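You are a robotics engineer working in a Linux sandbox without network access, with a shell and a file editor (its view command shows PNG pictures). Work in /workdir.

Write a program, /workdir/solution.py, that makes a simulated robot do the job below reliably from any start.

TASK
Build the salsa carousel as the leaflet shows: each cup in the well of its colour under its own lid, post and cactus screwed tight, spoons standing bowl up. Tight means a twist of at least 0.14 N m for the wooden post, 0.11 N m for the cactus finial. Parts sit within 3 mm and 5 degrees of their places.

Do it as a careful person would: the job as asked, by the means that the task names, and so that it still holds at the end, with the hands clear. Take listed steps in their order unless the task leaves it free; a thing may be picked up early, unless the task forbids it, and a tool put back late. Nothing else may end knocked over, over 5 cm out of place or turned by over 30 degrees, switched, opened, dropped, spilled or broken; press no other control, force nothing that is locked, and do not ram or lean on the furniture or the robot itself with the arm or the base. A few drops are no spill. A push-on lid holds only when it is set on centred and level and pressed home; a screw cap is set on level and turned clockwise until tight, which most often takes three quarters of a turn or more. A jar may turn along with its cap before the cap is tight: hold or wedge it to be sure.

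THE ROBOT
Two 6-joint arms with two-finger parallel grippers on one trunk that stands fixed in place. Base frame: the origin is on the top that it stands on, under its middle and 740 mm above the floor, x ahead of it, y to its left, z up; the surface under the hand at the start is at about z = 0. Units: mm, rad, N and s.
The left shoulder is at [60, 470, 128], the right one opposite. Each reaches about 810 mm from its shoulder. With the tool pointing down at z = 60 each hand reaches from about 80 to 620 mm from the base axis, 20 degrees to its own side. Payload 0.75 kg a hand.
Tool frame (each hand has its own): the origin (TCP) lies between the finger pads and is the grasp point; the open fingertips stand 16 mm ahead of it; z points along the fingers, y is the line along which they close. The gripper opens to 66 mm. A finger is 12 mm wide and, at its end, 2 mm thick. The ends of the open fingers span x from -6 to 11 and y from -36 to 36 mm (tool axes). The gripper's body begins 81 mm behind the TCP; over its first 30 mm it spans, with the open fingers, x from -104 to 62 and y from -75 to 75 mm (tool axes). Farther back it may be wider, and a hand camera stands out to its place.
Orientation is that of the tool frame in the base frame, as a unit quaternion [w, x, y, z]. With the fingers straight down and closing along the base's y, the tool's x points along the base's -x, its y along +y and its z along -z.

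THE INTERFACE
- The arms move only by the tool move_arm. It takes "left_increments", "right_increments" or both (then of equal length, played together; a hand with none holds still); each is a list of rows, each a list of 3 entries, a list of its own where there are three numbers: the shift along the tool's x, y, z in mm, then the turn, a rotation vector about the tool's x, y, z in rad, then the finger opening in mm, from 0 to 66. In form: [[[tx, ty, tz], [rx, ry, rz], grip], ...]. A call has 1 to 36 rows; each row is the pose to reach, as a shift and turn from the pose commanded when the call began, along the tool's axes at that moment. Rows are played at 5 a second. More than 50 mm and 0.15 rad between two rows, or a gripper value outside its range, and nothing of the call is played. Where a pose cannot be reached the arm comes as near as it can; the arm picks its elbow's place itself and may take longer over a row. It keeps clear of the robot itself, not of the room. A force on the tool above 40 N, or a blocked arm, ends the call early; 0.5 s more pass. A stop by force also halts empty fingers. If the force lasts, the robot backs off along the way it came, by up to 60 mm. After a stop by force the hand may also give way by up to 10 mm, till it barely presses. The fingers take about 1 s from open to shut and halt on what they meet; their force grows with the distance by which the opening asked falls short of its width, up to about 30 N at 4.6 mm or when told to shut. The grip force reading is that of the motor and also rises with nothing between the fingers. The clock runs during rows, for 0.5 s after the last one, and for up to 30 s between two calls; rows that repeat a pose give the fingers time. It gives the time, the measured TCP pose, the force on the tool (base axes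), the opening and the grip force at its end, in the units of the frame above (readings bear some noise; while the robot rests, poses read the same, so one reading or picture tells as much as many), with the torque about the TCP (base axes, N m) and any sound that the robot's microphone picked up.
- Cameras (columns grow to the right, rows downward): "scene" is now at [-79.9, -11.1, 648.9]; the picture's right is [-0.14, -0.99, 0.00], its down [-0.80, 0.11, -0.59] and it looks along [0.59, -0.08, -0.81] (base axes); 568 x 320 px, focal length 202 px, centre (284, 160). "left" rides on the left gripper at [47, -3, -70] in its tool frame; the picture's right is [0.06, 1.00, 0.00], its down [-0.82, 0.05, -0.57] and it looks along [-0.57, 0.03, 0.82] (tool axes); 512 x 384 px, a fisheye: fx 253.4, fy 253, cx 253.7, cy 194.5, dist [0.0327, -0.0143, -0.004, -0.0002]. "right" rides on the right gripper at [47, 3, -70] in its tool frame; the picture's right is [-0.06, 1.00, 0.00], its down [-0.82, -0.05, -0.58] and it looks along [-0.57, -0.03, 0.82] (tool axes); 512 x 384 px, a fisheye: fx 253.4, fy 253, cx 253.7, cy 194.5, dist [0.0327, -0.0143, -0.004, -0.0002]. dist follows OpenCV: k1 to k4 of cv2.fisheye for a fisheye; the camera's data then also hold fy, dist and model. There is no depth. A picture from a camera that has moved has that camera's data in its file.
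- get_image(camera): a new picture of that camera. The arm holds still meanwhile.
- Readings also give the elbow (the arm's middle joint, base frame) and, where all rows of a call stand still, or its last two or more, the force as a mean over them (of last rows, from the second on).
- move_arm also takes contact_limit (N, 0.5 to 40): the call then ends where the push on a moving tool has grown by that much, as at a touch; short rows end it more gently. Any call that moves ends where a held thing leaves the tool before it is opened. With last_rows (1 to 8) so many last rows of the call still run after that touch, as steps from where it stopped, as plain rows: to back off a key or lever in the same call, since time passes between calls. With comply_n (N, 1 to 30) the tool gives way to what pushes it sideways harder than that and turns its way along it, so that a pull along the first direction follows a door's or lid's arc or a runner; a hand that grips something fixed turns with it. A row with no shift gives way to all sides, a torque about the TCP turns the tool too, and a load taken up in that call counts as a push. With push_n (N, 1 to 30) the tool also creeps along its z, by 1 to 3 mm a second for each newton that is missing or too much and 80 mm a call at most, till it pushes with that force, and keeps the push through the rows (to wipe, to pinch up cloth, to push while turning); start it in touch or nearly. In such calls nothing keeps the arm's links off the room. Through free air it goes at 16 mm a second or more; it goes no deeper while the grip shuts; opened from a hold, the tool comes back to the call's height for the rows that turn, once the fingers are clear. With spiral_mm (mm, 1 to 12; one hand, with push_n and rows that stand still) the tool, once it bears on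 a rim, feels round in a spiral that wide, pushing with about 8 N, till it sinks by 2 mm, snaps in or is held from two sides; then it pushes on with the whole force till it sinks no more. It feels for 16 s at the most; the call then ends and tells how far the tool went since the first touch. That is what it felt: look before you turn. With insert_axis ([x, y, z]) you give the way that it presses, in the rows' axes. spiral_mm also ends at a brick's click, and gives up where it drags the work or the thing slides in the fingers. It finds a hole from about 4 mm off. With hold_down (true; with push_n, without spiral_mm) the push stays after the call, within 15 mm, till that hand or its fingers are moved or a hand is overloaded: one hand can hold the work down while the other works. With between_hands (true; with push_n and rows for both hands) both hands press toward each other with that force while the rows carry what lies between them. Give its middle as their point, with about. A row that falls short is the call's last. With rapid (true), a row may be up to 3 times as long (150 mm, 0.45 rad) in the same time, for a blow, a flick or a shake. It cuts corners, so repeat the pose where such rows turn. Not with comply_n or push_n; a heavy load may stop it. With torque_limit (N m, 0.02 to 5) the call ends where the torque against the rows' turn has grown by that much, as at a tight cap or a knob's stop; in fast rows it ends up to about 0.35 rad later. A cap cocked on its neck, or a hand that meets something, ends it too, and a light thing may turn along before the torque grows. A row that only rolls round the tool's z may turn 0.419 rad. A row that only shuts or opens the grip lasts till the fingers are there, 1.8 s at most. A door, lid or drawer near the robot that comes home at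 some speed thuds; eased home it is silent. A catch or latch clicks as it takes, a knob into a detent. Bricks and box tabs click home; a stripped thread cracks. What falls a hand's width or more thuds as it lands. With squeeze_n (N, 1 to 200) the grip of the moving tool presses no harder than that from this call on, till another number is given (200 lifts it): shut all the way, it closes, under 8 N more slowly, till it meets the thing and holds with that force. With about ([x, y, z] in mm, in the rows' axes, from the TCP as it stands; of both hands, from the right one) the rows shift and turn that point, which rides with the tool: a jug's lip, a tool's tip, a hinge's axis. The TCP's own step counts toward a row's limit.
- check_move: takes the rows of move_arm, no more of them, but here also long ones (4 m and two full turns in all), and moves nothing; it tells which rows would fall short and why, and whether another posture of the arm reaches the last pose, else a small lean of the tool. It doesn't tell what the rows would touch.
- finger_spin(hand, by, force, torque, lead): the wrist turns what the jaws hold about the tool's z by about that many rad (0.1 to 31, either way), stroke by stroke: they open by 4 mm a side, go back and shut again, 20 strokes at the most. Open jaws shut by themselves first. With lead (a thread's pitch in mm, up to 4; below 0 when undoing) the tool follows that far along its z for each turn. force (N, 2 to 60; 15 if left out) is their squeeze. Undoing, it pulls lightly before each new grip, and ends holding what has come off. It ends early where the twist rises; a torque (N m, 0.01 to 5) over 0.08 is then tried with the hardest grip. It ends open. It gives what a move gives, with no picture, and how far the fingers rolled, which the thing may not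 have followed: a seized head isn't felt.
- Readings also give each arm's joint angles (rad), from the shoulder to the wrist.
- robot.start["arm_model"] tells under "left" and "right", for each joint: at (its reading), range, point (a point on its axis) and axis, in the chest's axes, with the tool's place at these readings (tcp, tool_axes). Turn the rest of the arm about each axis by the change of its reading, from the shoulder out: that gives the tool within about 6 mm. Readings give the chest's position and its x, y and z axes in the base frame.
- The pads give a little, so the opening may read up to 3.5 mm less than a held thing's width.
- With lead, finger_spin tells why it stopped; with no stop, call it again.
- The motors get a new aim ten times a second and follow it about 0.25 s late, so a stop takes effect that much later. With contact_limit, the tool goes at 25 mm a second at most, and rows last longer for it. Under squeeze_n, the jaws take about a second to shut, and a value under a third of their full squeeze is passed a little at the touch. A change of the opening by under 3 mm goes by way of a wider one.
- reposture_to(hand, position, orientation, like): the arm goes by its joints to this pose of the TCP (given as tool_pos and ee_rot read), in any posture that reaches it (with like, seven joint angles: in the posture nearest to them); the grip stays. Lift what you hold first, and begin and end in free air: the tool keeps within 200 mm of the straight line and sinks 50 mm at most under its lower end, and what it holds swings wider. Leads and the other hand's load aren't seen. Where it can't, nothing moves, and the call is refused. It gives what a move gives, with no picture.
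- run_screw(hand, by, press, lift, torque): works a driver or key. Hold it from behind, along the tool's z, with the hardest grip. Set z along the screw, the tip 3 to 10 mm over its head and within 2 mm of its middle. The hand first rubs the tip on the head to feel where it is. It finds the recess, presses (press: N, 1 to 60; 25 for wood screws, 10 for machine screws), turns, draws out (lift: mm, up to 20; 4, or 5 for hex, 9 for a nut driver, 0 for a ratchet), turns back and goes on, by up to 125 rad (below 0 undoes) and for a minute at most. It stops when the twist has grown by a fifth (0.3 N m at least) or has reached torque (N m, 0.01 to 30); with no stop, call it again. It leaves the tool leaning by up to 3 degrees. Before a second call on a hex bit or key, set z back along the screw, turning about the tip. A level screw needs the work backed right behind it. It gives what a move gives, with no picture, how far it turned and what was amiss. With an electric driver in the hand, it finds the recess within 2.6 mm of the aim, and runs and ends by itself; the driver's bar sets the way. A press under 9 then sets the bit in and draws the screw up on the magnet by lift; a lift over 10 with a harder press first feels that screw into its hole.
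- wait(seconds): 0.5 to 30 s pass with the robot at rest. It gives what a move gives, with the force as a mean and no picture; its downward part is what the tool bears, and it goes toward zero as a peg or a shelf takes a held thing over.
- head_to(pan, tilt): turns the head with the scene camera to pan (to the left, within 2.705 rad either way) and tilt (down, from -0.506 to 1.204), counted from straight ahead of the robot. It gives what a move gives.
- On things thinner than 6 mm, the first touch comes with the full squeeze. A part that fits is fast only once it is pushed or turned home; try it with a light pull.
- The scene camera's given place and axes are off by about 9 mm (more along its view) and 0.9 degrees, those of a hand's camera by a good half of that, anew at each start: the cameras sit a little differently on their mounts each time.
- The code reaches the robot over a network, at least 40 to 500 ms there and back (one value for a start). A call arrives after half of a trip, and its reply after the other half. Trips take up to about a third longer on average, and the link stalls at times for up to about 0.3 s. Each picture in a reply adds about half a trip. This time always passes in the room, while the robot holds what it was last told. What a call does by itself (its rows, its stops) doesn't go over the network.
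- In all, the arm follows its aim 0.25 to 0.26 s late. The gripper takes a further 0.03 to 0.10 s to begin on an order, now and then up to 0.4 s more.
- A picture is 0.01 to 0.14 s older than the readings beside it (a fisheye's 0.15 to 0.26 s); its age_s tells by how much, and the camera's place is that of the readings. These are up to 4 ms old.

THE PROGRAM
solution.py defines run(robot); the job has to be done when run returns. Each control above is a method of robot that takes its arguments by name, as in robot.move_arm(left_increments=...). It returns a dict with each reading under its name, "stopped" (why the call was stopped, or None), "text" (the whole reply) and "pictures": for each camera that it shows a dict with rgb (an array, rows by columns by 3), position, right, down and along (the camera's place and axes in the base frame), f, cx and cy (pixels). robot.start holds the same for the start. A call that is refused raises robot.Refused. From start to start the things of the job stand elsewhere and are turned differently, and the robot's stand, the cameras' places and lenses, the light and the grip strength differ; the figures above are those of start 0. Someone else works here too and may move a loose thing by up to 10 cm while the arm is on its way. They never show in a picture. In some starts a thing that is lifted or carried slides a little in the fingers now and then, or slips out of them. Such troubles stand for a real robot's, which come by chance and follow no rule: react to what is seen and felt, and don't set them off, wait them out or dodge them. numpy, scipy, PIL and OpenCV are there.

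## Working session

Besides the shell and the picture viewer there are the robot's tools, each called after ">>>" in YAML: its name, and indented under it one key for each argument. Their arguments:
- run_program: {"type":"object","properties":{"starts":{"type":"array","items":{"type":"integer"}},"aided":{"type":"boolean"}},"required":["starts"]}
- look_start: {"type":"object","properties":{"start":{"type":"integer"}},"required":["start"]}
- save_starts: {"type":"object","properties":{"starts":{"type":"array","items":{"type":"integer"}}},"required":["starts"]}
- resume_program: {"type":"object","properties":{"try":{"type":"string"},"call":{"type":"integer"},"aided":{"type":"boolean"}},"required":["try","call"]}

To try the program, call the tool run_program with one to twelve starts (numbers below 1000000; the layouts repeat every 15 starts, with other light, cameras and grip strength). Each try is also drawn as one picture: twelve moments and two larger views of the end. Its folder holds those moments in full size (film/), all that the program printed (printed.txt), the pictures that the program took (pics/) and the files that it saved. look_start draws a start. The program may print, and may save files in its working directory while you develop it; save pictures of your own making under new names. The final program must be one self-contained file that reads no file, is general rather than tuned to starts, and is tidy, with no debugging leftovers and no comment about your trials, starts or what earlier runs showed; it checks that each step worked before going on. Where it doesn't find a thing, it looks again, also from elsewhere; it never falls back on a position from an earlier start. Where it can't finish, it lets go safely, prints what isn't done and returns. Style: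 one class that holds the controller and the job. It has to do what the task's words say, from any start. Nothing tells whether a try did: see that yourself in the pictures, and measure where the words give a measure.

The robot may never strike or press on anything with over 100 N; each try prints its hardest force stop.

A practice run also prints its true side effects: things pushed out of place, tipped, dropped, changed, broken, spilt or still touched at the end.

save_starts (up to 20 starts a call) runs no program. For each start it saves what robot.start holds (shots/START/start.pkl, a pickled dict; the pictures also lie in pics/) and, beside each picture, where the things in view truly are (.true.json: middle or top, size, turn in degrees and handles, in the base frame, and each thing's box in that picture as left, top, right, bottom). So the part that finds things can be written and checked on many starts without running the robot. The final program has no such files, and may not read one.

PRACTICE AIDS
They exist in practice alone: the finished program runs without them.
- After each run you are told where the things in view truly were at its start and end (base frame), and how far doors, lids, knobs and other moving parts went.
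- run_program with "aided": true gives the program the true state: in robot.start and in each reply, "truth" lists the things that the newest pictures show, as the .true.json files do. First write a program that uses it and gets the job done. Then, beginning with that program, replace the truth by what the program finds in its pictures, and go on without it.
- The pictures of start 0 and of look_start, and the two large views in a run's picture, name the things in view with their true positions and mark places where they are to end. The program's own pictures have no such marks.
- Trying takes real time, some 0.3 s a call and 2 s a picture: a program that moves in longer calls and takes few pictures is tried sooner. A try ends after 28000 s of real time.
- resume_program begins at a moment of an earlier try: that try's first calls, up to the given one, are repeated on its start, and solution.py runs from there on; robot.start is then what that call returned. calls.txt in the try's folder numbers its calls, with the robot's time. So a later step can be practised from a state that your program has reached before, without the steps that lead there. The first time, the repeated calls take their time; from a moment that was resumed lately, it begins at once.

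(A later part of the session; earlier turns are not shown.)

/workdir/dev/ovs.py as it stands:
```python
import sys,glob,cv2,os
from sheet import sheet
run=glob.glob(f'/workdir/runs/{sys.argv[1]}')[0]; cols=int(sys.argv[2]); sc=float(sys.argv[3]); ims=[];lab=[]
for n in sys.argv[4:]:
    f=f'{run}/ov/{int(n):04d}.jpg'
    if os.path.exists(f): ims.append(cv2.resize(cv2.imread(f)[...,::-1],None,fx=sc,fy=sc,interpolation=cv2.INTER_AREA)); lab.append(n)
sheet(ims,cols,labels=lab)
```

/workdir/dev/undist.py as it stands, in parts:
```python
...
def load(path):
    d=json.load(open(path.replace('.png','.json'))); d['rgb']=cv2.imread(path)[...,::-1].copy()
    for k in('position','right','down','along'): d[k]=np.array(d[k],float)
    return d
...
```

```bash
cd /workdir/runs/023_start102; grep -nE "SETBACK|PLAN cactus|LOWERED cactus|ASIDE" dev.txt | cut -c1-200; echo; n=$(grep -m1 "PLAN cactus" dev.txt | awk -F'[][]' '{print $2}'); awk -F'[][]' -v a=$n '$2>=a && $2<=a+30' dev.txt | grep -v "stops so far: 1, the hardest at 40 N'\]$" | cut -c1-210
```

```text
478:[387] PLAN cactus ('left', 3.0, 24) cpu 0.2
487:[395] SETBACK RuntimeError('the left arm was stopped: stopped in row 8 (left hand): the force on the tool passed its limit at 40 N (the readings are from after the stop); the commanded pose is now
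492:[397] PLAN cactus ('left', 4.0, 24) cpu 0.2
496:[399] SETBACK RuntimeError('the cactus does not show where it was') reach_for < pick < fit < advance < logged
497:[399] PLAN cactus ('left', 3.3, 24) cpu 0.1
522:[414] LOWERED cactus [ 0.8 -0.9  6.8] 0.7
538:[422] LOWERED cactus [ 0.1 -0.7  4.3] 0.8
548:[426] PLAN cactus ('right', 2.3, 0) cpu 0.1

[387]   play r 9 at [ 294.2 -104.7  134.6] miss [-0.9  0.  -1.9 -0.1  0.   0.2] w 61.6 F [ 6.9 11.2  0.9] Tz 0.01  j5 127.3 127.7
[387] CHECKPOINT left 5 t 759.7 cpu 55 wall 1195
[387] PLAN cactus ('left', 3.0, 24) cpu 0.2
[388]   play r 19 at [ 333.2 -470.9  249.2] miss [ 3.1 -1.  -0.7  1.3 -0.  -0.2] w 61.6 F [8.2 0.9 3. ] Tz -0.04  j5 -5.4 -4.2
[389]   play l 12 at [482.9 418.7 108.5] miss [-0.1  0.8 -1.7  0.1  0.3  0.2] w 35.8 F [ 2.8 -0.8  4.2] Tz 0.15  j5 67.0 67.2
[390] look left ['cactus'] True cactus:0.75/1.2/0.5 FAIL:  yaws [-101.0, -80.0, None, None]
[391]   play l 5 at [495.5 426.1  78. ] miss [ 0.7 -0.6  0.8 -0.   0.1 -0.2] w 35.8 F [ 1.2 -0.3  4.6] Tz 0.16  j5 67.5 68.2
[392] look left ['cactus'] True cactus:0.79/1.0/0.2 FAIL:  yaws [-101.0, -80.0, None, None]
[393]   play l 10 at [507.2 429.9  69.5] miss [ 4.3 -2.7 14.2  0.3 -2.2 -0.5] w 36.0 F [-5.  -0.9 17.9] Tz 0.12  j5 69.6 69.5
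[394]   play l 7 at [509.1 432.   69.5] miss [ 6.2 -0.6 14.2 -0.2 -2.2 -0.7] w 36.0 F [-8.6 -0.4 28.9] Tz -0.05  j5 68.3 68.5
[395] TEXT move_arm stopped in row 8 (left hand): the force on the tool passed its limit at 40 N (the readings are from after the stop); the commanded pose is now the measured one ['stops so far: 1, the hardest
[395] SETBACK RuntimeError('the left arm was stopped: stopped in row 8 (left hand): the force on the tool passed its limit at 40 N (the readings are from after the stop); the commanded pose is now the measured 
[396]   play l 0 at [509.7 432.6  69.7] miss [ 0.2  0.   0.1 -0.  -0.   0.1] w 35.8 F [-2.3  1.9  0.4] Tz -0.13  j5 68.6 68.5
[397]   play l 9 at [486.9 418.4 121.1] miss [-1.  -0.  -2.6 -0.   0.2  0.3] w 35.8 F [ 0.5 -0.7 -6.7] Tz -0.14  j5 67.3 66.7
[397] PLAN cactus ('left', 4.0, 24) cpu 0.2
[398]   play l 18 at [488.8 455.1 111.3] miss [ 0.1  0.2  1.2 -0.2 -0.2 -0.4] w 65.7 F [-8.6 -1.9 -0.5] Tz 0.02  j5 -71.0 -70.9
[399] look left ['cactus'] True peg block:1.00/0.3/0.3 cactus:0.96/3.0/88.3 FAIL:  yaws [-101.0, -80.0, None, None]
[399] SETBACK RuntimeError('the cactus does not show where it was') reach_for < pick < fit < advance < logged
[399] PLAN cactus ('left', 3.3, 24) cpu 0.1
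[400]   play l 2 at [490.  455.3 109.6] miss [ 0.5  0.2 -0.5 -0.  -0.1 -0.2] w 35.7 F [11.4  1.9 -0.6] Tz -0.14  j5 -69.4 -68.7
[401] look left ['cactus'] True peg block:1.00/0.8/0.2 cactus:0.91/0.5/0.8 FAIL:  yaws [-101.0, -80.0, None, None]
[402]   play l 5 at [498.2 443.1  77. ] miss [-0.2 -0.5 -0.2 -0.3 -0.1  0.2] w 35.7 F [1.4 1.4 4.6] Tz -0.18  j5 -69.7 -69.1
[403] look left ['cactus'] True peg block:1.00/0.6/0.2 cactus:0.94/0.9/0.5 FAIL:  yaws [-101.0, -80.0, None, None]
[404]   play l 10 at [503.6 435.5  55.4] miss [-0.8 -0.6  0.1  0.1  0.3  0.1] w 35.7 F [-0.5  1.4  4.1] Tz -0.18  j5 -69.9 -69.9
[405] look left ['cactus'] True peg block:1.00/0.9/0.2 cactus:0.88/0.6/0.7 FAIL:  yaws [-101.0, -80.0, None, None]
[406]   play l 0 at [503.3 434.9  54.7] miss [-0.1 -1.3 -0.6 -0.   0.1 -0.1] w 14.1 F [-1.  -0.6  3.4] Tz -0.09  j5 -69.8 -69.9
[407]   play l 8 at [503.3 434.5  84.5] miss [ 0.  -0.4 -0.1  0.1 -0.1 -0.3] w 14.1 F [-0.8 -0.5 -7.6] Tz 0.18  j5 -67.1 -66.7
[408] look left ['cactus'] True peg block:1.00/0.4/0.1 cactus:0.82/1.9/1.1 FAIL:  yaws [-101.0, -80.0, None, None]
[409]   play l 28 at [283.9 -55.5 222.2] miss [ 2.3  0.  -5.8  1.  -0.7  0.1] w 14.1 F [  9.8 -19.3   6.4] Tz -0.02  j5 3.5 3.6
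[410] look left ['cactus', 'turntable'] True turntable:0.72/0.8/0.3 cactus:0.71/0.2/0.8 post:0.80/0.6/7.3 blue lid:1.00/0.2/0.3 red cup:0.79/0.2/0.3 red lid:1.00/0.1/0.1 yellow cup:1.00/0.2/0.3 yellow lid:1.00/
[411]   play l 4 at [283.1 -56.  218.6] miss [ 1.  -0.2  1.2 -0.1 -0.1  0.5] w 14.1 F [ 1.6 -4.   3.6] Tz 0.01  j5 -7.3 -7.7
[412] look left ['cactus'] True turntable:0.62/1.4/0.3 cactus:0.74/0.5/0.2 post:0.79/1.5/0.6 blue lid:1.00/0.3/0.0 red cup:0.74/0.2/0.3 yellow cup:0.87/0.1/0.1 red lid:1.00/0.6/0.1 yellow lid:1.00/0.5/0.1 colla
[413]   play l 5 at [281.8 -55.5 208.4] miss [-0.3  0.1  0.3 -0.2  0.1  0.2] w 14.1 F [  8.7 -19.7   5. ] Tz -0.03  j5 -8.0 -8.6
[414]   play l 6 at [282.4 -56.  203. ] miss [ 0.4 -0.4  4.5 -0.5 -0.5 -0.1] w 14.1 F [  9.  -17.6   6.8] Tz -0.06 contact j5 -8.5 -8.9
[414] LOWERED cactus [ 0.8 -0.9  6.8] 0.7
[415]   play l 7 at [282.6 -55.5 216.2] miss [ 0.2  0.5  1.3 -0.  -0.3 -0.1] w 14.1 F [-7.6 15.6 -6.6] Tz 0.02 contact j5 -8.4 -8.7
[415] CAUGHT False
[416]   play l 4 at [281.7 -55.7 227.5] miss [-0.4 -0.1  0.4 -0.2 -0.2 -0.2] w 14.1 F [-7.4 16.1 -7.6] Tz 0.06  j5 -8.1 -8.2
[417] look left ['cactus', 'turntable'] True turntable:0.70/1.0/0.1 cactus:0.79/0.3/0.1 post:0.85/1.1/0.4 blue lid:1.00/0.5/0.0 red cup:0.76/0.3/0.3 yellow cup:0.95/0.3/0.3 red lid:1.00/0.3/0.1 yellow lid:1.00/
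```

```bash
cd /workdir/dev; grep -E "look.*cactus:" ../runs/023_start102/dev.txt | head -8 | sed -E 's/^(\[[0-9]+\]).*(cactus:[^ ]*).*/\1 \2/'; python3 ovs.py 023_start102 3 1 $(grep -E "look.*cactus:" ../runs/023_start102/dev.txt | head -6 | awk -F'[][]' '{print $2}') ; grep -n "def cactus_body" -A16 p1_shapes.py
```

```text
[21] cactus:0.75/7.5/11.4
[89] cactus:0.61/1.2/0.8
[92] cactus:0.66/0.3/0.9
[95] cactus:0.68/1.0/1.1
[390] cactus:0.75/1.2/0.5
[392] cactus:0.79/1.0/0.2
[399] cactus:0.96/3.0/88.3
[401] cactus:0.91/0.5/0.8
77:def cactus_body(high_side):
78-    """The arm on one side is a little higher than the other; a side of zero gives the mean of both."""
79-    def stem(radius, low, high, x):
80-        return lathe([(0, low, "green"), (radius, low), (radius, high - 2), (radius - 0.6, high - 0.6),
81-                      (radius - 2, high), (0, high)], (x, 0, 0))
82-
83-    pieces = [lathe([(3, 6, "hole"), (3, 0, "brass"), (11, 0, "bronze"), (11, 11, "brass"), (7.9, 11)]),
84-              stem(7.9, 11, 61.2, 0)]
85-    for side in (-1, 1):
86-        elbow, tip = 29.5 + 3 * side * high_side, 52.6 + 2.6 * side * high_side
87-        pieces += [rod(5, 0, 14.8, "green", elbow * UP, turn([0, side * np.pi / 2, 0])),
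88-                   rod(5, -1.5, 9.6, "green", (13.3 * side, 0, elbow), turn([0, side * np.pi / 4, 0])),
89-                   stem(5, elbow + 4.2, tip, 19 * side)]
90-    return make_body(*pieces)
91-
92-
93-def leaflet_body():
```

View /tmp/a.png

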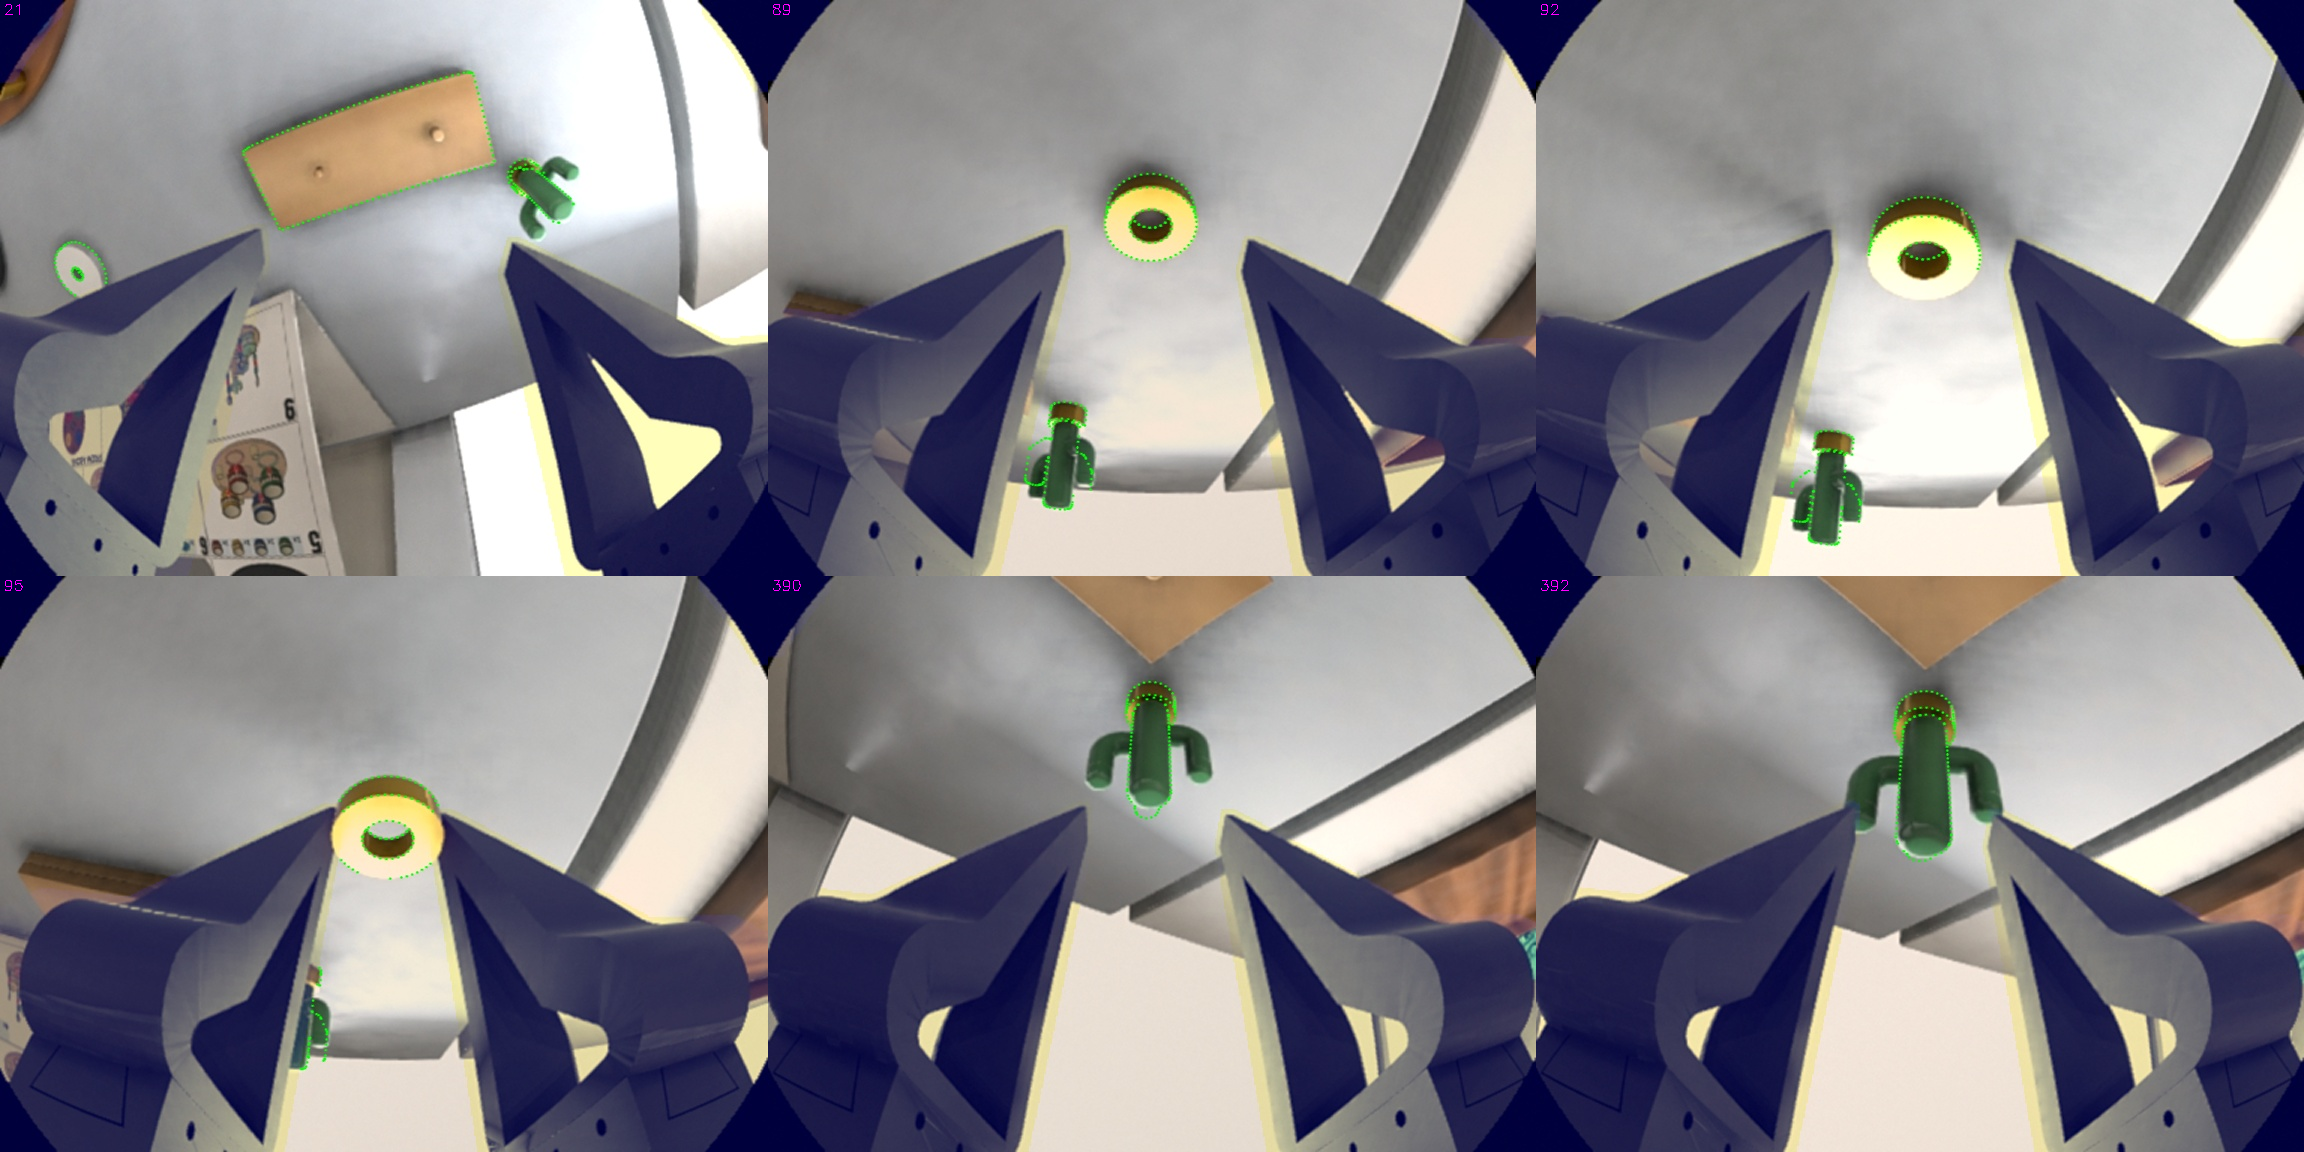

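```bash
cd /workdir/dev; sed -n 1,381p p2_vision.py
```

```text
# ---------------------------------------------------------------------------------------------
# Vision. Things are found by matching drawn templates, and measured by fitting their edges.
# A scene is a list of (body, pose).

OPPONENT = np.array([[0.25, 0.25, 0.25], [0.71, -0.71, 0], [0.41, 0.41, -0.82]], np.float32)
RGB = np.array(list(COLOURS.values()), np.float32)
TABLE_LOW, TABLE_HIGH = np.array([-60, -620]), np.array([660, 650])


def tint(rgb):
    """Log brightness and two hues that hardly change with the light."""
    total = rgb.sum(-1, keepdims=True) + 40
    return np.concatenate([0.2 * np.log(total), rgb @ OPPONENT[1:].T * 2 / total], -1).astype(np.float32)


TINTS = tint(RGB) - tint(RGB[0])


def make_view(picture):
    rgb = np.asarray(picture["rgb"]).astype(np.float32)
    axes = rotation_of(np.stack([picture["right"], picture["down"], picture["along"]], 1))
    dist = picture["dist"] if picture.get("model") == "fisheye" else None
    unlit = cv2.morphologyEx((cv2.blur(rgb, (5, 5)).max(2) < 9).astype(np.uint8), cv2.MORPH_OPEN, np.ones((9, 9)))
    return SimpleNamespace(
        pose=pose(picture["position"], axes), rgb=rgb, dist=dist, blind=cv2.dilate(unlit, np.ones((11, 11))) > 0,
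        focal=np.array([picture["f"], picture.get("fy", picture["f"])]),
        centre=np.array([picture["cx"], picture["cy"]]))


def fisheye_stretch(dist, angle):
    square = angle * angle
    return 1 + square * (dist[0] + square * (dist[1] + square * (dist[2] + square * dist[3])))


def project(view, points):
    local = (points - view.pose[:3, 3]) @ view.pose[:3, :3]
    if view.dist is None:
        return view.centre + view.focal * local[..., :2] / np.maximum(local[..., 2:], 1e-3)
    radius = np.hypot(local[..., :1], local[..., 1:2]) + 1e-9
    angle = np.minimum(np.arctan2(radius, local[..., 2:]), 1.6)
    return view.centre + view.focal * local[..., :2] / radius * angle * fisheye_stretch(view.dist, angle)


def rays(view, pixels):
    plane = (np.asarray(pixels, float) - view.centre) / view.focal
    radius = np.hypot(plane[..., :1], plane[..., 1:]) + 1e-12
    angle = np.arctan(radius) if view.dist is None else np.minimum(radius, 1.6)
    for _ in range(0 if view.dist is None else 3):
        angle = np.minimum(radius / fisheye_stretch(view.dist, angle), 1.6)
    return np.concatenate([plane * np.sin(angle) / radius, np.cos(angle)], -1) @ view.pose[:3, :3].T


def at_height(view, pixels, height):
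    direction, eye = rays(view, pixels), view.pose[:3, 3]
    return eye + direction * (height - eye[2]) / np.minimum(direction[..., 2:], -1e-3)


def on_table(points):
    return ((points[..., :2] > TABLE_LOW) & (points[..., :2] < TABLE_HIGH)).all(-1)


def pixel_grid(left, top, columns, rows, step):
    return np.stack(np.meshgrid(left + step * np.arange(columns), top + step * np.arange(rows)), -1)


def visible(view, pixels):
    rows, columns = view.blind.shape
    x, y = pixels[..., 0], pixels[..., 1]
    blind = view.blind[np.clip(y, 0, rows - 1).astype(int), np.clip(x, 0, columns - 1).astype(int)]
    return (x > 2) & (x < columns - 3) & (y > 2) & (y < rows - 3) & ~blind


def blind_out(view, points, margin, spared=0):
    """Leaves the hull of these points out of every measurement, but for the spared pixels."""
    ahead = points[(points - view.pose[:3, 3]) @ view.pose[:3, 2] > 5]
    if len(ahead) > 2:
        mask = np.zeros(view.blind.shape, np.uint8)
        hull = cv2.convexHull(np.clip(project(view, ahead), -3000, 3000).round().astype(np.int32))
        mask = cv2.dilate(cv2.fillConvexPoly(mask, hull, 1), np.ones((2 * margin + 1,) * 2))
        view.blind = view.blind | (mask > spared)


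def develop(view):
    """Evens out the light and the colour cast, taking the bare table as grey."""
    small, (rows, columns) = view.rgb[2::4, 2::4], view.blind.shape
    places, hue = at_height(view, pixel_grid(2, 2, small.shape[1], small.shape[0], 4), 0), tint(small)
    bare = on_table(places) & ~view.blind[2::4, 2::4] & (np.hypot(hue[..., 1], hue[..., 2]) < 0.12)
    if bare.sum() < 100:
        bare = ~view.blind[2::4, 2::4]
    bare &= small.sum(2) > 0.55 * np.percentile(small.sum(2)[bare], 70)
    view.rgb = view.rgb * (RGB[0] / np.maximum(np.median(small[bare], 0), 20))
    view.image, hue = view.rgb @ OPPONENT.T, tint(view.rgb[2::4, 2::4])
    weight = (bare & (np.hypot(hue[..., 1], hue[..., 2]) < 0.05)).astype(np.float32)
    _, patches, details, _ = cv2.connectedComponentsWithStats(cv2.erode(weight, np.ones((2, 2))).astype(np.uint8))
    wide = (patches > 0) & (details[patches, cv2.CC_STAT_AREA] > 60)
    view.table = cv2.convexHull(np.vstack([places[wide][:, :2], view.pose[:2, 3]]).astype(np.float32))
    ground = cv2.GaussianBlur((hue - tint(RGB[0])) * weight[..., None], (0, 0), 5)
    ground /= cv2.GaussianBlur(weight, (0, 0), 5)[..., None] + 0.02
    view.tint = (tint(view.rgb) - tint(RGB[0]) - cv2.resize(ground, (columns, rows))) * ~view.blind[..., None]
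    smooth = cv2.GaussianBlur(view.image, (0, 0), 1.0)
    view.slope = np.stack(np.gradient(smooth, axis=(1, 0)), 2) * ~view.blind[..., None, None]


def off_table(view, point):
    """How far a point lies outside the table, as the picture shows it."""
    return max(-cv2.pointPolygonTest(view.table, (float(point[0]), float(point[1])), True), 0)


def hit_piece(piece, origin, directions):
    """Distance along each ray to the piece and the material there, in the piece's frame."""
    with np.errstate(all="ignore"):
        if piece.outline is None:
            planes = np.stack([(-piece.half - origin) / directions, (piece.half - origin) / directions])
            enter, leave = planes.min(0).max(1), planes.max(0).min(1)
            return np.where((enter < leave) & (enter > 0), enter, np.inf), np.full(len(enter), piece.material)
        (r0, z0), (r1, z1), rise = piece.outline[:-1].T, piece.outline[1:].T, directions[:, 2:]
        slope = (r1 - r0) / np.where(z0 == z1, 1, z1 - z0)
        radius = r0 + slope * (origin[2] - z0)
        flat, across = (directions[:, :2] ** 2).sum(1)[:, None], (directions[:, :2] @ origin[:2])[:, None]
        a, b = flat - (slope * rise) ** 2, across - radius * slope * rise
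        root = np.sqrt(b * b - a * (origin[:2] @ origin[:2] - radius ** 2))
        depth = np.full(a.shape, np.inf)
        for t in ((-b - root) / a, (-b + root) / a):
            height = origin[2] + t * rise
            depth = np.where((t > 0) & (t < depth) & ((height - z0) * (height - z1) <= 0), t, depth)
        t = (z0 - origin[2]) / rise
        r = np.sqrt(origin[:2] @ origin[:2] + 2 * t * across + t * t * flat)
        depth = np.where(z0 == z1, np.where((t > 0) & ((r - r0) * (r - r1) <= 0), t, np.inf), depth)
    return depth.min(1), piece.material[depth.argmin(1)]


def cast(view, sights, scene):
    """The material, the number of the body and its distance along each of these lines of sight."""
    eye, directions = view.pose[:3, 3], sights.reshape(-1, 3)
    depth = np.full(len(directions), np.inf)
    material, owner = np.zeros(len(depth), int), np.full(len(depth), -1)

    def passing(chosen, centre, radius):
        offset = centre - eye
        return chosen[offset @ offset - (directions[chosen] @ offset) ** 2 < radius ** 2]

    for number, (body, where) in enumerate(scene):
        near = passing(np.arange(len(depth)), apply(where, body.middle), body.bound)
        for piece in body.pieces if len(near) else ():
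            frame = where @ piece.pose
            hits = passing(near, frame[:3, 3], np.linalg.norm(piece.half))
            if len(hits):
                found, made_of = hit_piece(piece, apply(inverse(frame), eye), directions[hits] @ frame[:3, :3])
                closer = found < depth[hits]
                hits = hits[closer]
                depth[hits], material[hits], owner[hits] = found[closer], made_of[closer], number
    return [array.reshape(sights.shape[:-1]) for array in (material, owner, depth)]


def line_points(start, end, step):
    count = int(np.clip(np.linalg.norm(end - start) / step + 0.7, 1, 60))
    return start + ((np.arange(count) + 0.5) / count)[:, None] * (end - start), np.tile(unit(end - start), (count, 1))


def piece_contour(piece, eye, step):
    """Runs of points, with their tangents, where a piece may show an edge."""
    if piece.outline is None:
        corners = np.array(list(product((-1, 1), repeat=3)))
        return [line_points(a * piece.half, b * piece.half, step)
                for a, b in combinations(corners, 2) if (a != b).sum() == 1]
    runs = []
    for radius, height in piece.outline[piece.outline[:, 0] > 0]:
        angles = np.linspace(0, 2 * np.pi, int(np.clip(2 * np.pi * radius / step, 12, 160)), endpoint=False)
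        outward = np.stack([np.cos(angles), np.sin(angles), 0 * angles], 1)
        runs.append((radius * outward + height * UP, outward[:, [1, 0, 2]] * [-1, 1, 0]))
    for (r0, z0), (r1, z1) in zip(piece.outline[:-1], piece.outline[1:]):
        cosine = (r0 + (r1 - r0) * (eye[2] - z0) / (z1 - z0)) / (np.hypot(*eye[:2]) + 1e-9) if z0 != z1 else 1
        for side in (-1, 1) if abs(cosine) < 1 else ():
            outward = level(heading(eye) + side * np.arccos(cosine))
            runs.append(line_points(r0 * outward + z0 * UP, r1 * outward + z1 * UP, step))
    return runs


def edge_normals(view, points, tangents):
    pixels = project(view, points)
    along = unit(project(view, points + 0.05 * tangents) - pixels)
    return pixels, along[:, ::-1] * [1, -1]


def body_edges(view, body, where, others):
    """The edges that a body should show, each with the step in colour across it."""
    eye, points, tangents = view.pose[:3, 3], [], []
    step = min(np.linalg.norm(apply(where, body.middle) - eye) * 4 / view.focal[0], body.bound / 6)
    for piece in body.pieces:
        for run, along in piece_contour(piece, apply(inverse(where @ piece.pose), eye), step):
            points.append(apply(piece.pose, run))
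            tangents.append(along @ piece.pose[:3, :3].T)
    points = np.vstack(points)
    pixels, normals = edge_normals(view, apply(where, points), np.vstack(tangents) @ where[:3, :3].T)
    seen = visible(view, pixels)
    points, pixels, normals = points[seen], pixels[seen], normals[seen]
    sides = np.stack([-normals, normals])
    material, owner, depth = cast(view, rays(view, pixels + 0.15 * sides), [(body, where), *others])
    x, y = (pixels + 1.5 * sides).round().astype(int).T
    glare = (view.rgb[y, x].min(2).T > 210) & (owner == 0) & (RGB[material].sum(2) < 600)
    contrast = (RGB[material[1]] - RGB[material[0]]) @ OPPONENT.T
    distance = np.linalg.norm(apply(where, points) - eye, axis=1)
    real = ((np.linalg.norm(contrast, axis=1) > 18) & (material != MATERIAL["mixed"]).all(0) & ~glare.any(0)
            & (np.where(owner == 0, depth, np.inf).min(0) < np.inf) & (depth.min(0) > distance - 6))
    return SimpleNamespace(points=points[real], normals=normals[real], contrast=unit(contrast[real]))


def edge_strength(slope, contrast):
    """How much of a slope is the expected one. A shadow may hide the step in brightness, but not that in hue."""
    hue = contrast[..., 1:]
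    hue = unit(hue) * (np.linalg.norm(hue, axis=-1, keepdims=True) > 0.5)
    strengths = [np.maximum((seen * wanted).sum(-1), 0) ** 2 / (np.linalg.norm(seen, axis=-1) + 1e-6)
                 for seen, wanted in ((slope, contrast), (slope[..., 1:], hue))]
    return np.maximum(strengths[0], 1.1 * strengths[1])


def seek_edges(view, pixels, edges, reach):
    """How far along each normal the likeliest edge lies, and how strong it is."""
    pitch = 0.5 if reach < 5 else 1.0
    offsets = np.arange(-reach - 2 * pitch, reach + 2.01 * pitch, pitch)
    line = pixels[:, None] + offsets[None, :, None] * edges.normals[:, None]
    profile = 0
    for aside in (-1, 0, 1):
        where = (line + aside * (edges.normals[:, None, ::-1] * [-1, 1])).astype(np.float32)
        profile = profile + cv2.remap(view.image, where, None, cv2.INTER_CUBIC, borderMode=cv2.BORDER_REPLICATE) / 3
    slope = (profile[:, 2:] - profile[:, :-2]) / (2 * pitch)
    strength = edge_strength(slope, edges.contrast[:, None])
    before, at, after = strength[:, :-2], strength[:, 1:-1], strength[:, 2:]
    peaks = (at >= after) & (at > before) & visible(view, line[:, 2:-2])
    score = at * peaks * np.exp(-0.5 * (offsets[2:-2] / reach) ** 2)
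    best = np.arange(len(pixels)), score.argmax(1)
    curve = np.minimum(before[best] - 2 * at[best] + after[best], -1e-6)
    return offsets[2:-2][best[1]] + 0.5 * pitch * np.clip((before[best] - after[best]) / curve, -1, 1), score[best]


def pixel_jacobian(view, points, about):
    """The pixels of some points, and how a twist about a point moves them."""
    pixels = project(view, points)
    shift = np.stack([project(view, points + 0.01 * axis) - pixels for axis in np.eye(3)], 2) * 100
    return pixels, np.concatenate([shift, np.cross((points - about)[:, None], shift)], 2)


def best_shift(view, pixels, edges, spread):
    """The shift in the picture, likely under this spread, at which the edges show best."""
    reach = int(min(3 * np.sqrt(spread.diagonal().max()), 44) / 2) + 1
    shifts = pixel_grid(-2 * reach, -2 * reach, 2 * reach + 1, 2 * reach + 1, 2).reshape(-1, 2)
    few = slice(None, None, len(pixels) // 90 + 1)
    spots = np.clip(pixels[few].round().astype(int) + shifts[:, None], 0, np.array(view.blind.shape[::-1]) - 1)
    slope = np.einsum("snac,na->snc", view.slope[spots[..., 1], spots[..., 0]], edges.normals[few].astype(np.float32))
    match = edge_strength(slope, edges.contrast[few])
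    match /= match + 5
    return shifts[np.argmax(match.mean(1) - 0.006 * (shifts @ np.linalg.inv(spread) * shifts).sum(1))]


def fit_pose(view, find_edges, where, spread, coarse=(7,)):
    """Fits a pose, known to within this covariance of its twist, to the edges in the picture.

    Gives the pose, the information that the picture holds on it, and the share of edges that showed.
    """
    first, edges, prior = where, find_edges(where), np.linalg.inv(spread)
    result = SimpleNamespace(pose=where, information=None, share=0.0)
    if len(edges.points) < 12:
        return result
    pixels, jacobian = pixel_jacobian(view, apply(where, edges.points), where[:3, 3])
    mean = jacobian.mean(0)
    blur, reaches = mean @ spread @ mean.T + 0.25 * np.eye(2), (4, 2.5, 2)
    if blur.diagonal().max() > 3:
        where = twisted(where, spread @ mean.T @ np.linalg.solve(blur, best_shift(view, pixels, edges, blur)))
        reaches = (*coarse, *reaches)
    for reach in reaches:
        if reach > 2 and where is not first:
            edges = find_edges(where)
        if len(edges.points) < 12:
            return result
        pixels = project(view, apply(where, edges.points))
        offsets, strength = seek_edges(view, pixels, edges, reach)
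        target, trust = pixels + offsets[:, None] * edges.normals, np.clip(strength / 3 - 1, 0, 1)
        for scale in (reach / 2, reach / 3, reach / 4):
            pixels, jacobian = pixel_jacobian(view, apply(where, edges.points), where[:3, 3])
            jacobian = np.einsum("na,nak->nk", edges.normals, jacobian)
            miss = ((target - pixels) * edges.normals).sum(1)
            weight = trust / (1 + (miss / scale) ** 2) / (2 * scale) ** 2
            information, pull = jacobian.T @ (jacobian * weight[:, None]), jacobian.T @ (weight * miss)
            step = np.linalg.solve(information + prior, pull - prior @ twist_between(first, where))
            where = twisted(where, step)
    return SimpleNamespace(pose=where, information=information, pull=pull - information @ step,
                           share=np.mean((trust > 0.5) & (abs(miss) < 1.2)))


def likeness(tints, colour):
    wanted = TINTS[MATERIAL[colour]]
    along = tints @ wanted / (wanted @ wanted)
    astray = np.linalg.norm(tints - along[..., None] * wanted, axis=-1) / np.linalg.norm(wanted)
    return np.clip(np.minimum(along, 1) - 1.5 * astray, 0, 1).astype(np.float32)


def colour_spots(view, colour, size, height, count):
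    """Places on the table, at this height, that show the most of a colour."""
    columns, rows = (TABLE_HIGH - TABLE_LOW) // 3
    grid = np.dstack([pixel_grid(*TABLE_LOW, columns, rows, 3), np.full((rows, columns), height)])
    plan = cv2.remap(likeness(view.tint, colour) * ~view.blind, project(view, grid).astype(np.float32), None,
                     cv2.INTER_LINEAR)
    plan = cv2.GaussianBlur(plan, (0, 0), size / 6, borderType=cv2.BORDER_CONSTANT)
    peaks = (plan == cv2.dilate(plan, np.ones((int(size / 3) * 2 + 1,) * 2))) & (plan > 0.02)
    return [spot for spot in grid[peaks][np.argsort(-plan[peaks])] if off_table(view, spot) < 20][:count]


def match_template(view, scene, reach):
    """Slides a drawing of the scene over the picture, up to reach mm. Gives the best score and shift."""
    body, where = scene[0]
    centre = apply(where, body.middle)
    corners = project(view, np.vstack([apply(place, shape.points) for shape, place in scene]))
    step = max(1, int(np.ptp(corners, axis=0).max() / 30))
    if step > 14:
        return 0.0, np.zeros(3)
    left, top = np.floor(corners.min(0)) - 5 * step
    columns, rows = (np.ptp(corners, axis=0) / step).astype(int) + 11
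    sights = rays(view, pixel_grid(left - step / 4, top - step / 4, 2 * columns, 2 * rows, step / 2))
    material, owner, _ = cast(view, sights, scene)
    drawing = cv2.GaussianBlur(cv2.resize(TINTS[material], (columns, rows), interpolation=cv2.INTER_AREA), (0, 0), 0.6)
    support = sum(cv2.dilate((owner[::2, ::2] >= 0).astype(np.float32), np.ones((size, size))) for size in (5, 11)) / 2
    slack = int(np.clip(reach * view.focal[0] / np.linalg.norm(centre - view.pose[:3, 3]) / step, 2, 40))
    fine = pixel_grid(left - (slack + 0.25) * step, top - (slack + 0.25) * step,
                      2 * (columns + 2 * slack), 2 * (rows + 2 * slack), step / 2).astype(np.float32)
    patch, shown = (cv2.resize(layer, None, fx=0.5, fy=0.5, interpolation=cv2.INTER_AREA) for layer in (
        cv2.remap(view.tint, fine, None, cv2.INTER_LINEAR), visible(view, fine).astype(np.float32)))
    energy = (cv2.matchTemplate((patch ** 2).sum(2) * shown, support, cv2.TM_CCORR)
              + cv2.matchTemplate(0.4 + 0.6 * shown, (drawing ** 2).sum(2), cv2.TM_CCORR))
    score = 2 * cv2.matchTemplate(patch * shown[..., None], drawing, cv2.TM_CCORR) / (energy + 1e-6)
    _, best, _, spot = cv2.minMaxLoc(score)
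    return best, at_height(view, project(view, centre) + (np.array(spot) - slack) * step, centre[2]) - centre


def tester(view, scene, centre, radius, count):
    """A function that draws a body into the scene near a point, at count by count pixels.

    It gives how much the picture differs from the bare scene in the way that the drawing does, and how much that does.
    """
    reach = radius * view.focal[0] / np.linalg.norm(centre - view.pose[:3, 3])
    pixels = pixel_grid(*(project(view, centre) - reach), count, count, 2 * reach / count).reshape(-1, 2)
    pixels = pixels[visible(view, pixels)]
    sights = rays(view, pixels)
    behind, _, far = cast(view, sights, scene)
    shown = view.tint[tuple(pixels.astype(int).T[::-1])] - TINTS[behind]

    def test(body, where):
        material, _, depth = cast(view, sights, [(body, where)])
        drawn = (TINTS[material] - TINTS[behind]) * (depth < far)[:, None]
        return (shown * drawn).sum(), (drawn ** 2).sum()

    return test


def fills(view, scene, body, where):
    """Whether a body's colour shows inside its outline. The rim of an open cup has much the same edges as its lid."""
    shown, drawn = tester(view, scene, apply(where, body.middle), body.bound, 24)(body, where)
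    return drawn < 4 or shown > 0.2 * drawn


def explain(views, scene, body, centre, dice):
    """The pose near a point in which a body best explains several pictures, by a random search that narrows.

    None if it hardly shows there.
    """
    tests = [tester(view, scene, centre, 60 + body.bound, 64) for view in views]

    def judge(where):
        where = pose(max(-apply(where, body.points)[:, 2].min(), 0) * UP) @ where
        return sum(np.dot(test(body, where), (1, -0.4)) for test in tests), where

    def improve(entry, size, tries):
        for step in dice.normal(size=(tries, 6)) * size * np.repeat([10, 0.7], 3):
            entry = max(entry, judge(twisted(entry[1], step, apply(entry[1], body.middle))), key=lambda each: each[0])
        return entry

    entries = [judge(pose(dice.uniform(centre * [1, 1, 0] - [45, 45, 0], centre * [1, 1, 0] + [45, 45, 110]),
                          turn(dice.normal(0, 2, 3))) @ pose(-body.middle)) for _ in range(500)]
    for kept, size in ((40, 1), (30, 0.7), (20, 0.5), (12, 0.3), (6, 0.2), (3, 0.12), (1, 0.07)):
        entries = [improve(entry, size, 160 // kept + 6) for entry in sorted(entries, key=lambda each: -each[0])[:kept]]
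    return entries[0][1] if entries[0][0] > 5 else None
```

```bash
cd /workdir/dev; python3 - <<'E'
import json,glob
seen=set()
for f in sorted(glob.glob('/workdir/shots/*/pics/*.true.json'))[:60]:
    t=json.load(open(f)); t=t['things'] if isinstance(t,dict) else t
    for x in t:
        if x['name'] in('wooden post','cactus finial','brass collar'):
            k=(x['name'],str(x.get('size')))
            if k not in seen: seen.add(k); print(k, x.get('tilt'))
E
cat t_cactus.py | head -50; cat lib.py | head -40; ls ../runs/023_start105/pics | head -5; sed -n 1,60p p1_shapes.py
```

```text
('brass collar', '[28.0, 28.0, 8.0]') 0
from shape import *
def cactus(p,flip):
    lo,hi,tl,th,x,r,bend,top=p
    def stem(radius, low, high, x): return lathe([(0, low, "green"), (radius, low), (radius, high - 2), (radius - 0.6, high - 0.6), (radius - 2, high), (0, high)], (x, 0, 0))
    ps=[lathe([(3, 6, "hole"), (3, 0, "brass"), (11, 0, "bronze"), (11, 11, "brass"), (7.9, 11)]),stem(7.9,11,top,0)]
    for side,z,t in ((flip,lo,tl),(-flip,hi,th)):
        ps+=[stem(r,z+bend-1.5,t,side*x),rod(r,-1.5,bend*1.414+1.5,'green',((x-bend)*side,0,z),turn([0,side*np.pi/4,0])),rod(r,0,x-bend+1.5,'green',(0,0,z),turn([0,side*np.pi/2,0]))]
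    return make_body(*ps)
obs=[o for o in collect(['012_start19/'],'cactus',200) if o.n in (535,537,540,542,544,546,805,807,839,769,757,748,816) or 560<o.n<680 and o.n%3==0]
print([o.n for o in obs])
def score(o,body,refit=True):
    f=fit_pose(o.view,lambda at: body_edges(o.view,body,at,o.others),o.pose,np.diag([.4,.4,.4,.01,.01,.03])**2)
    e=body_edges(o.view,body,f.pose,o.others); off,st=seek_edges(o.view,project(o.view,apply(f.pose,e.points)),e,2.5)
    return np.mean(np.clip(st/3-1,0,1)*np.exp(-.5*(off/.8)**2)),f.pose
p=np.array([27,32.3,49.3,54.5,19,4.7,5,62.])
for o in obs:
    best=max(((*score(SimpleNamespace(**{**o.__dict__,'pose':o.first@spin(d)}),cactus(p,fl)),fl) for fl in (1,-1) for d in (-20,-10,0,10,20)),key=lambda x:x[0]); o.pose,o.flip=best[1:]
def total(p):
    B={f:cactus(p,f) for f in (1,-1)}; r=[score(o,B[o.flip]) for o in obs]; return np.mean([x[0] for x in r]),r
for it in range(3):
    for k in range(8):
        d=np.eye(8)[k]*(.25 if k==5 else .7); s=[total(p+j*d) for j in (-1,0,1)]; v=[x[0] for x in s]; c=v[0]-2*v[1]+v[2]
        p=p+d*(np.clip((v[0]-v[2])/(2*c),-1,1) if c<0 else np.sign(v[2]-v[0]))
        for o,x in zip(obs,s[1][1]): o.pose=x[1]
    print(it,round(v[1],3),p,flush=True)
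import os,pickle,glob,time,json,sys
os.environ.setdefault('OMP_NUM_THREADS','1'); os.environ.setdefault('OPENBLAS_NUM_THREADS','1')
_d=os.path.dirname(os.path.abspath(__file__))
def source(): return ''.join(open(f).read() for f in sorted(glob.glob(_d+'/p[0-9]_*.py')))
open('/tmp/_all.py','w').write(source())
exec(compile(source(),'/tmp/_all.py','exec'))
from sheet import sheet
np.set_printoptions(precision=2,suppress=True,linewidth=200)
def Rq(q): return Rotation.from_quat([q[1],q[2],q[3],q[0]]).as_matrix()
def loadlog(run): return pickle.load(open(glob.glob(f'/workdir/runs/{run}'+('' if run.endswith('/') else '*/')+'log.pkl')[0],'rb'))
TRUE={'turntable':'wooden turntable','foot':'carousel foot','ring':'glide ring','collar':'brass collar'}
for c in WELL_COLOURS: TRUE[c+' cup']=c+' salsa cup'; TRUE[c+' lid']=c+' cup lid'
def overlay(b,view,z=1.5):
    im=cv2.resize(np.clip(view.rgb,0,255).astype(np.uint8),None,fx=z,fy=z,interpolation=cv2.INTER_CUBIC)
    bl=cv2.resize(view.blind.astype(np.uint8),im.shape[1::-1],interpolation=cv2.INTER_NEAREST)>0; im[bl]=im[bl]//2+np.array([0,0,60],np.uint8)
    view.pose=b.place(view.camera)
    for t in b.things.values():
        if not t.found: continue
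        w=b.place(t); e=body_edges(view,t.body,w,b.scene(but=[t])); col={True:(0,255,0),False:(255,0,0),None:(255,0,255)}[getattr(t,'seen',None)]
        for u in project(view,apply(w,e.points)): cv2.circle(im,(int(((u[0]+.5)*z-.5)*16),int(((u[1]+.5)*z-.5)*16)),12,col,-1,cv2.LINE_AA,4)
    return im
def rundir(run): return glob.glob(f'/workdir/runs/{run}'+('' if run.endswith('/') else '*/'))[0]
def pictures(run):
    """(call, camera, picture, last readings) of a dev run."""
    L=loadlog(run); fs=[f for f in sorted(glob.glob(rundir(run)+'pics/*.png'),key=lambda f:int(os.path.basename(f).split('_')[0])) if not os.path.basename(f).startswith('000')]; out=[]; last=None
    fs=fs[len(fs)-sum(e[1]=='get_image' for e in L):]
    for e in L:
        if e[1]=='get_image':
            c=e[2]['camera']; p=dict(e[3]['pictures'][c]); f=fs[len(out)]; assert c in f; p['file']=f; out.append((e[0],c,p,last))
        elif e[1] in('move_arm','head_to','wait','finger_spin'): last=e[3]
    return out
def loadrgb(p): p=dict(p); p['rgb']=cv2.imread(p['file'])[...,::-1].copy(); return p
000_left.json
000_left.png
000_right.json
000_right.png
000_scene.json

# ---------------------------------------------------------------------------------------------
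# Shapes of the parts, made of turned pieces and slabs. They serve both vision and planning.

COLOURS = dict(
    table=(170, 170, 170), red=(180, 80, 72), yellow=(215, 170, 70), green=(80, 132, 88), blue=(72, 100, 152),
    wood=(155, 105, 73), pine=(195, 158, 112), hole=(45, 28, 15), brass=(215, 175, 70), bronze=(115, 72, 20),
    white=(242, 238, 232), shade=(80, 72, 62), iron=(68, 66, 64), steel=(170, 170, 172), cream=(170, 163, 145),
    glaze=(128, 118, 102), teal=(55, 150, 140), paper=(215, 212, 200), print=(110, 75, 45), ivory=(222, 215, 194),
    olive=(72, 60, 20), beech=(190, 130, 88), mixed=(150, 145, 130))
MATERIAL = {name: number for number, name in enumerate(COLOURS)}
WELL_COLOURS = ("yellow", "blue", "green", "red")
WELLS = [67.3 * level(np.pi / 4 + k * np.pi / 2) + 10 * UP for k in range(4)]
SOCKETS = [pose(86.3 * level(k * np.pi / 2) + 10 * UP, turn_z((k + 1) * np.pi / 2)) for k in range(4)]
RACK_HOLES = [pose((x, 0, 8)) for x in (-75, -25, 25, 75)]
SIDEWAYS = turn([0, np.pi / 2, 0])


def lathe(profile, position=(0, 0, 0), rotation=None):
    """A turned piece. Each entry is (radius, height), with the material where a new one begins."""
    outline = np.array([entry[:2] for entry in profile], float)
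    names = []
    for entry in profile[:-1]:
        names.append(entry[2] if len(entry) > 2 else names[-1])
    radius, middle = outline[:, 0].max(), (outline[:, 1].min() + outline[:, 1].max()) / 2
    return SimpleNamespace(
        outline=outline - [0, middle], material=np.array([MATERIAL[name] for name in names]),
        pose=pose(position, rotation) @ pose(middle * UP), half=np.array([radius, radius, np.ptp(outline[:, 1]) / 2]))


def rod(radius, low, high, material, position=(0, 0, 0), rotation=None):
    return lathe([(0, low, material), (radius, low), (radius, high), (0, high)], position, rotation)


def slab(size, material, position, rotation=None):
    return SimpleNamespace(outline=None, material=MATERIAL[material], pose=pose(position, rotation),
                           half=np.array(size) / 2)


def rim_points(piece):
    """Points round the two ends and the waist of a piece."""
    if piece.outline is None:
        return apply(piece.pose, np.array(list(product((-1, 1), repeat=3))) * piece.half)
    count = int(np.clip(piece.half[0] / 2, 8, 48))
    circle = np.array([level(angle) for angle in np.arange(count) * 2 * np.pi / count])
    heights = np.linspace(-1, 1, 2 + int(piece.half[2] / 8))
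    return apply(piece.pose, np.vstack([(circle + height * UP) * piece.half for height in heights]))


def make_body(*pieces):
    points = np.vstack([rim_points(piece) for piece in pieces])
    middle = (points.min(0) + points.max(0)) / 2
    return SimpleNamespace(pieces=pieces, points=points, middle=middle,
                           bound=np.linalg.norm(points - middle, axis=1).max() + 1)


def turntable_body():
    wells = [lathe([(28, 0, colour), (28, 4.4), (23.7, 4.4), (23.25, 0)], place)
             for colour, place in zip(WELL_COLOURS, WELLS)]
    sockets = [lathe([(10.5, 0, "bronze"), (10.5, 23.4, "brass"), (7.5, 23.4), (5.9, 21.5, "hole"), (5.9, 0)],
```

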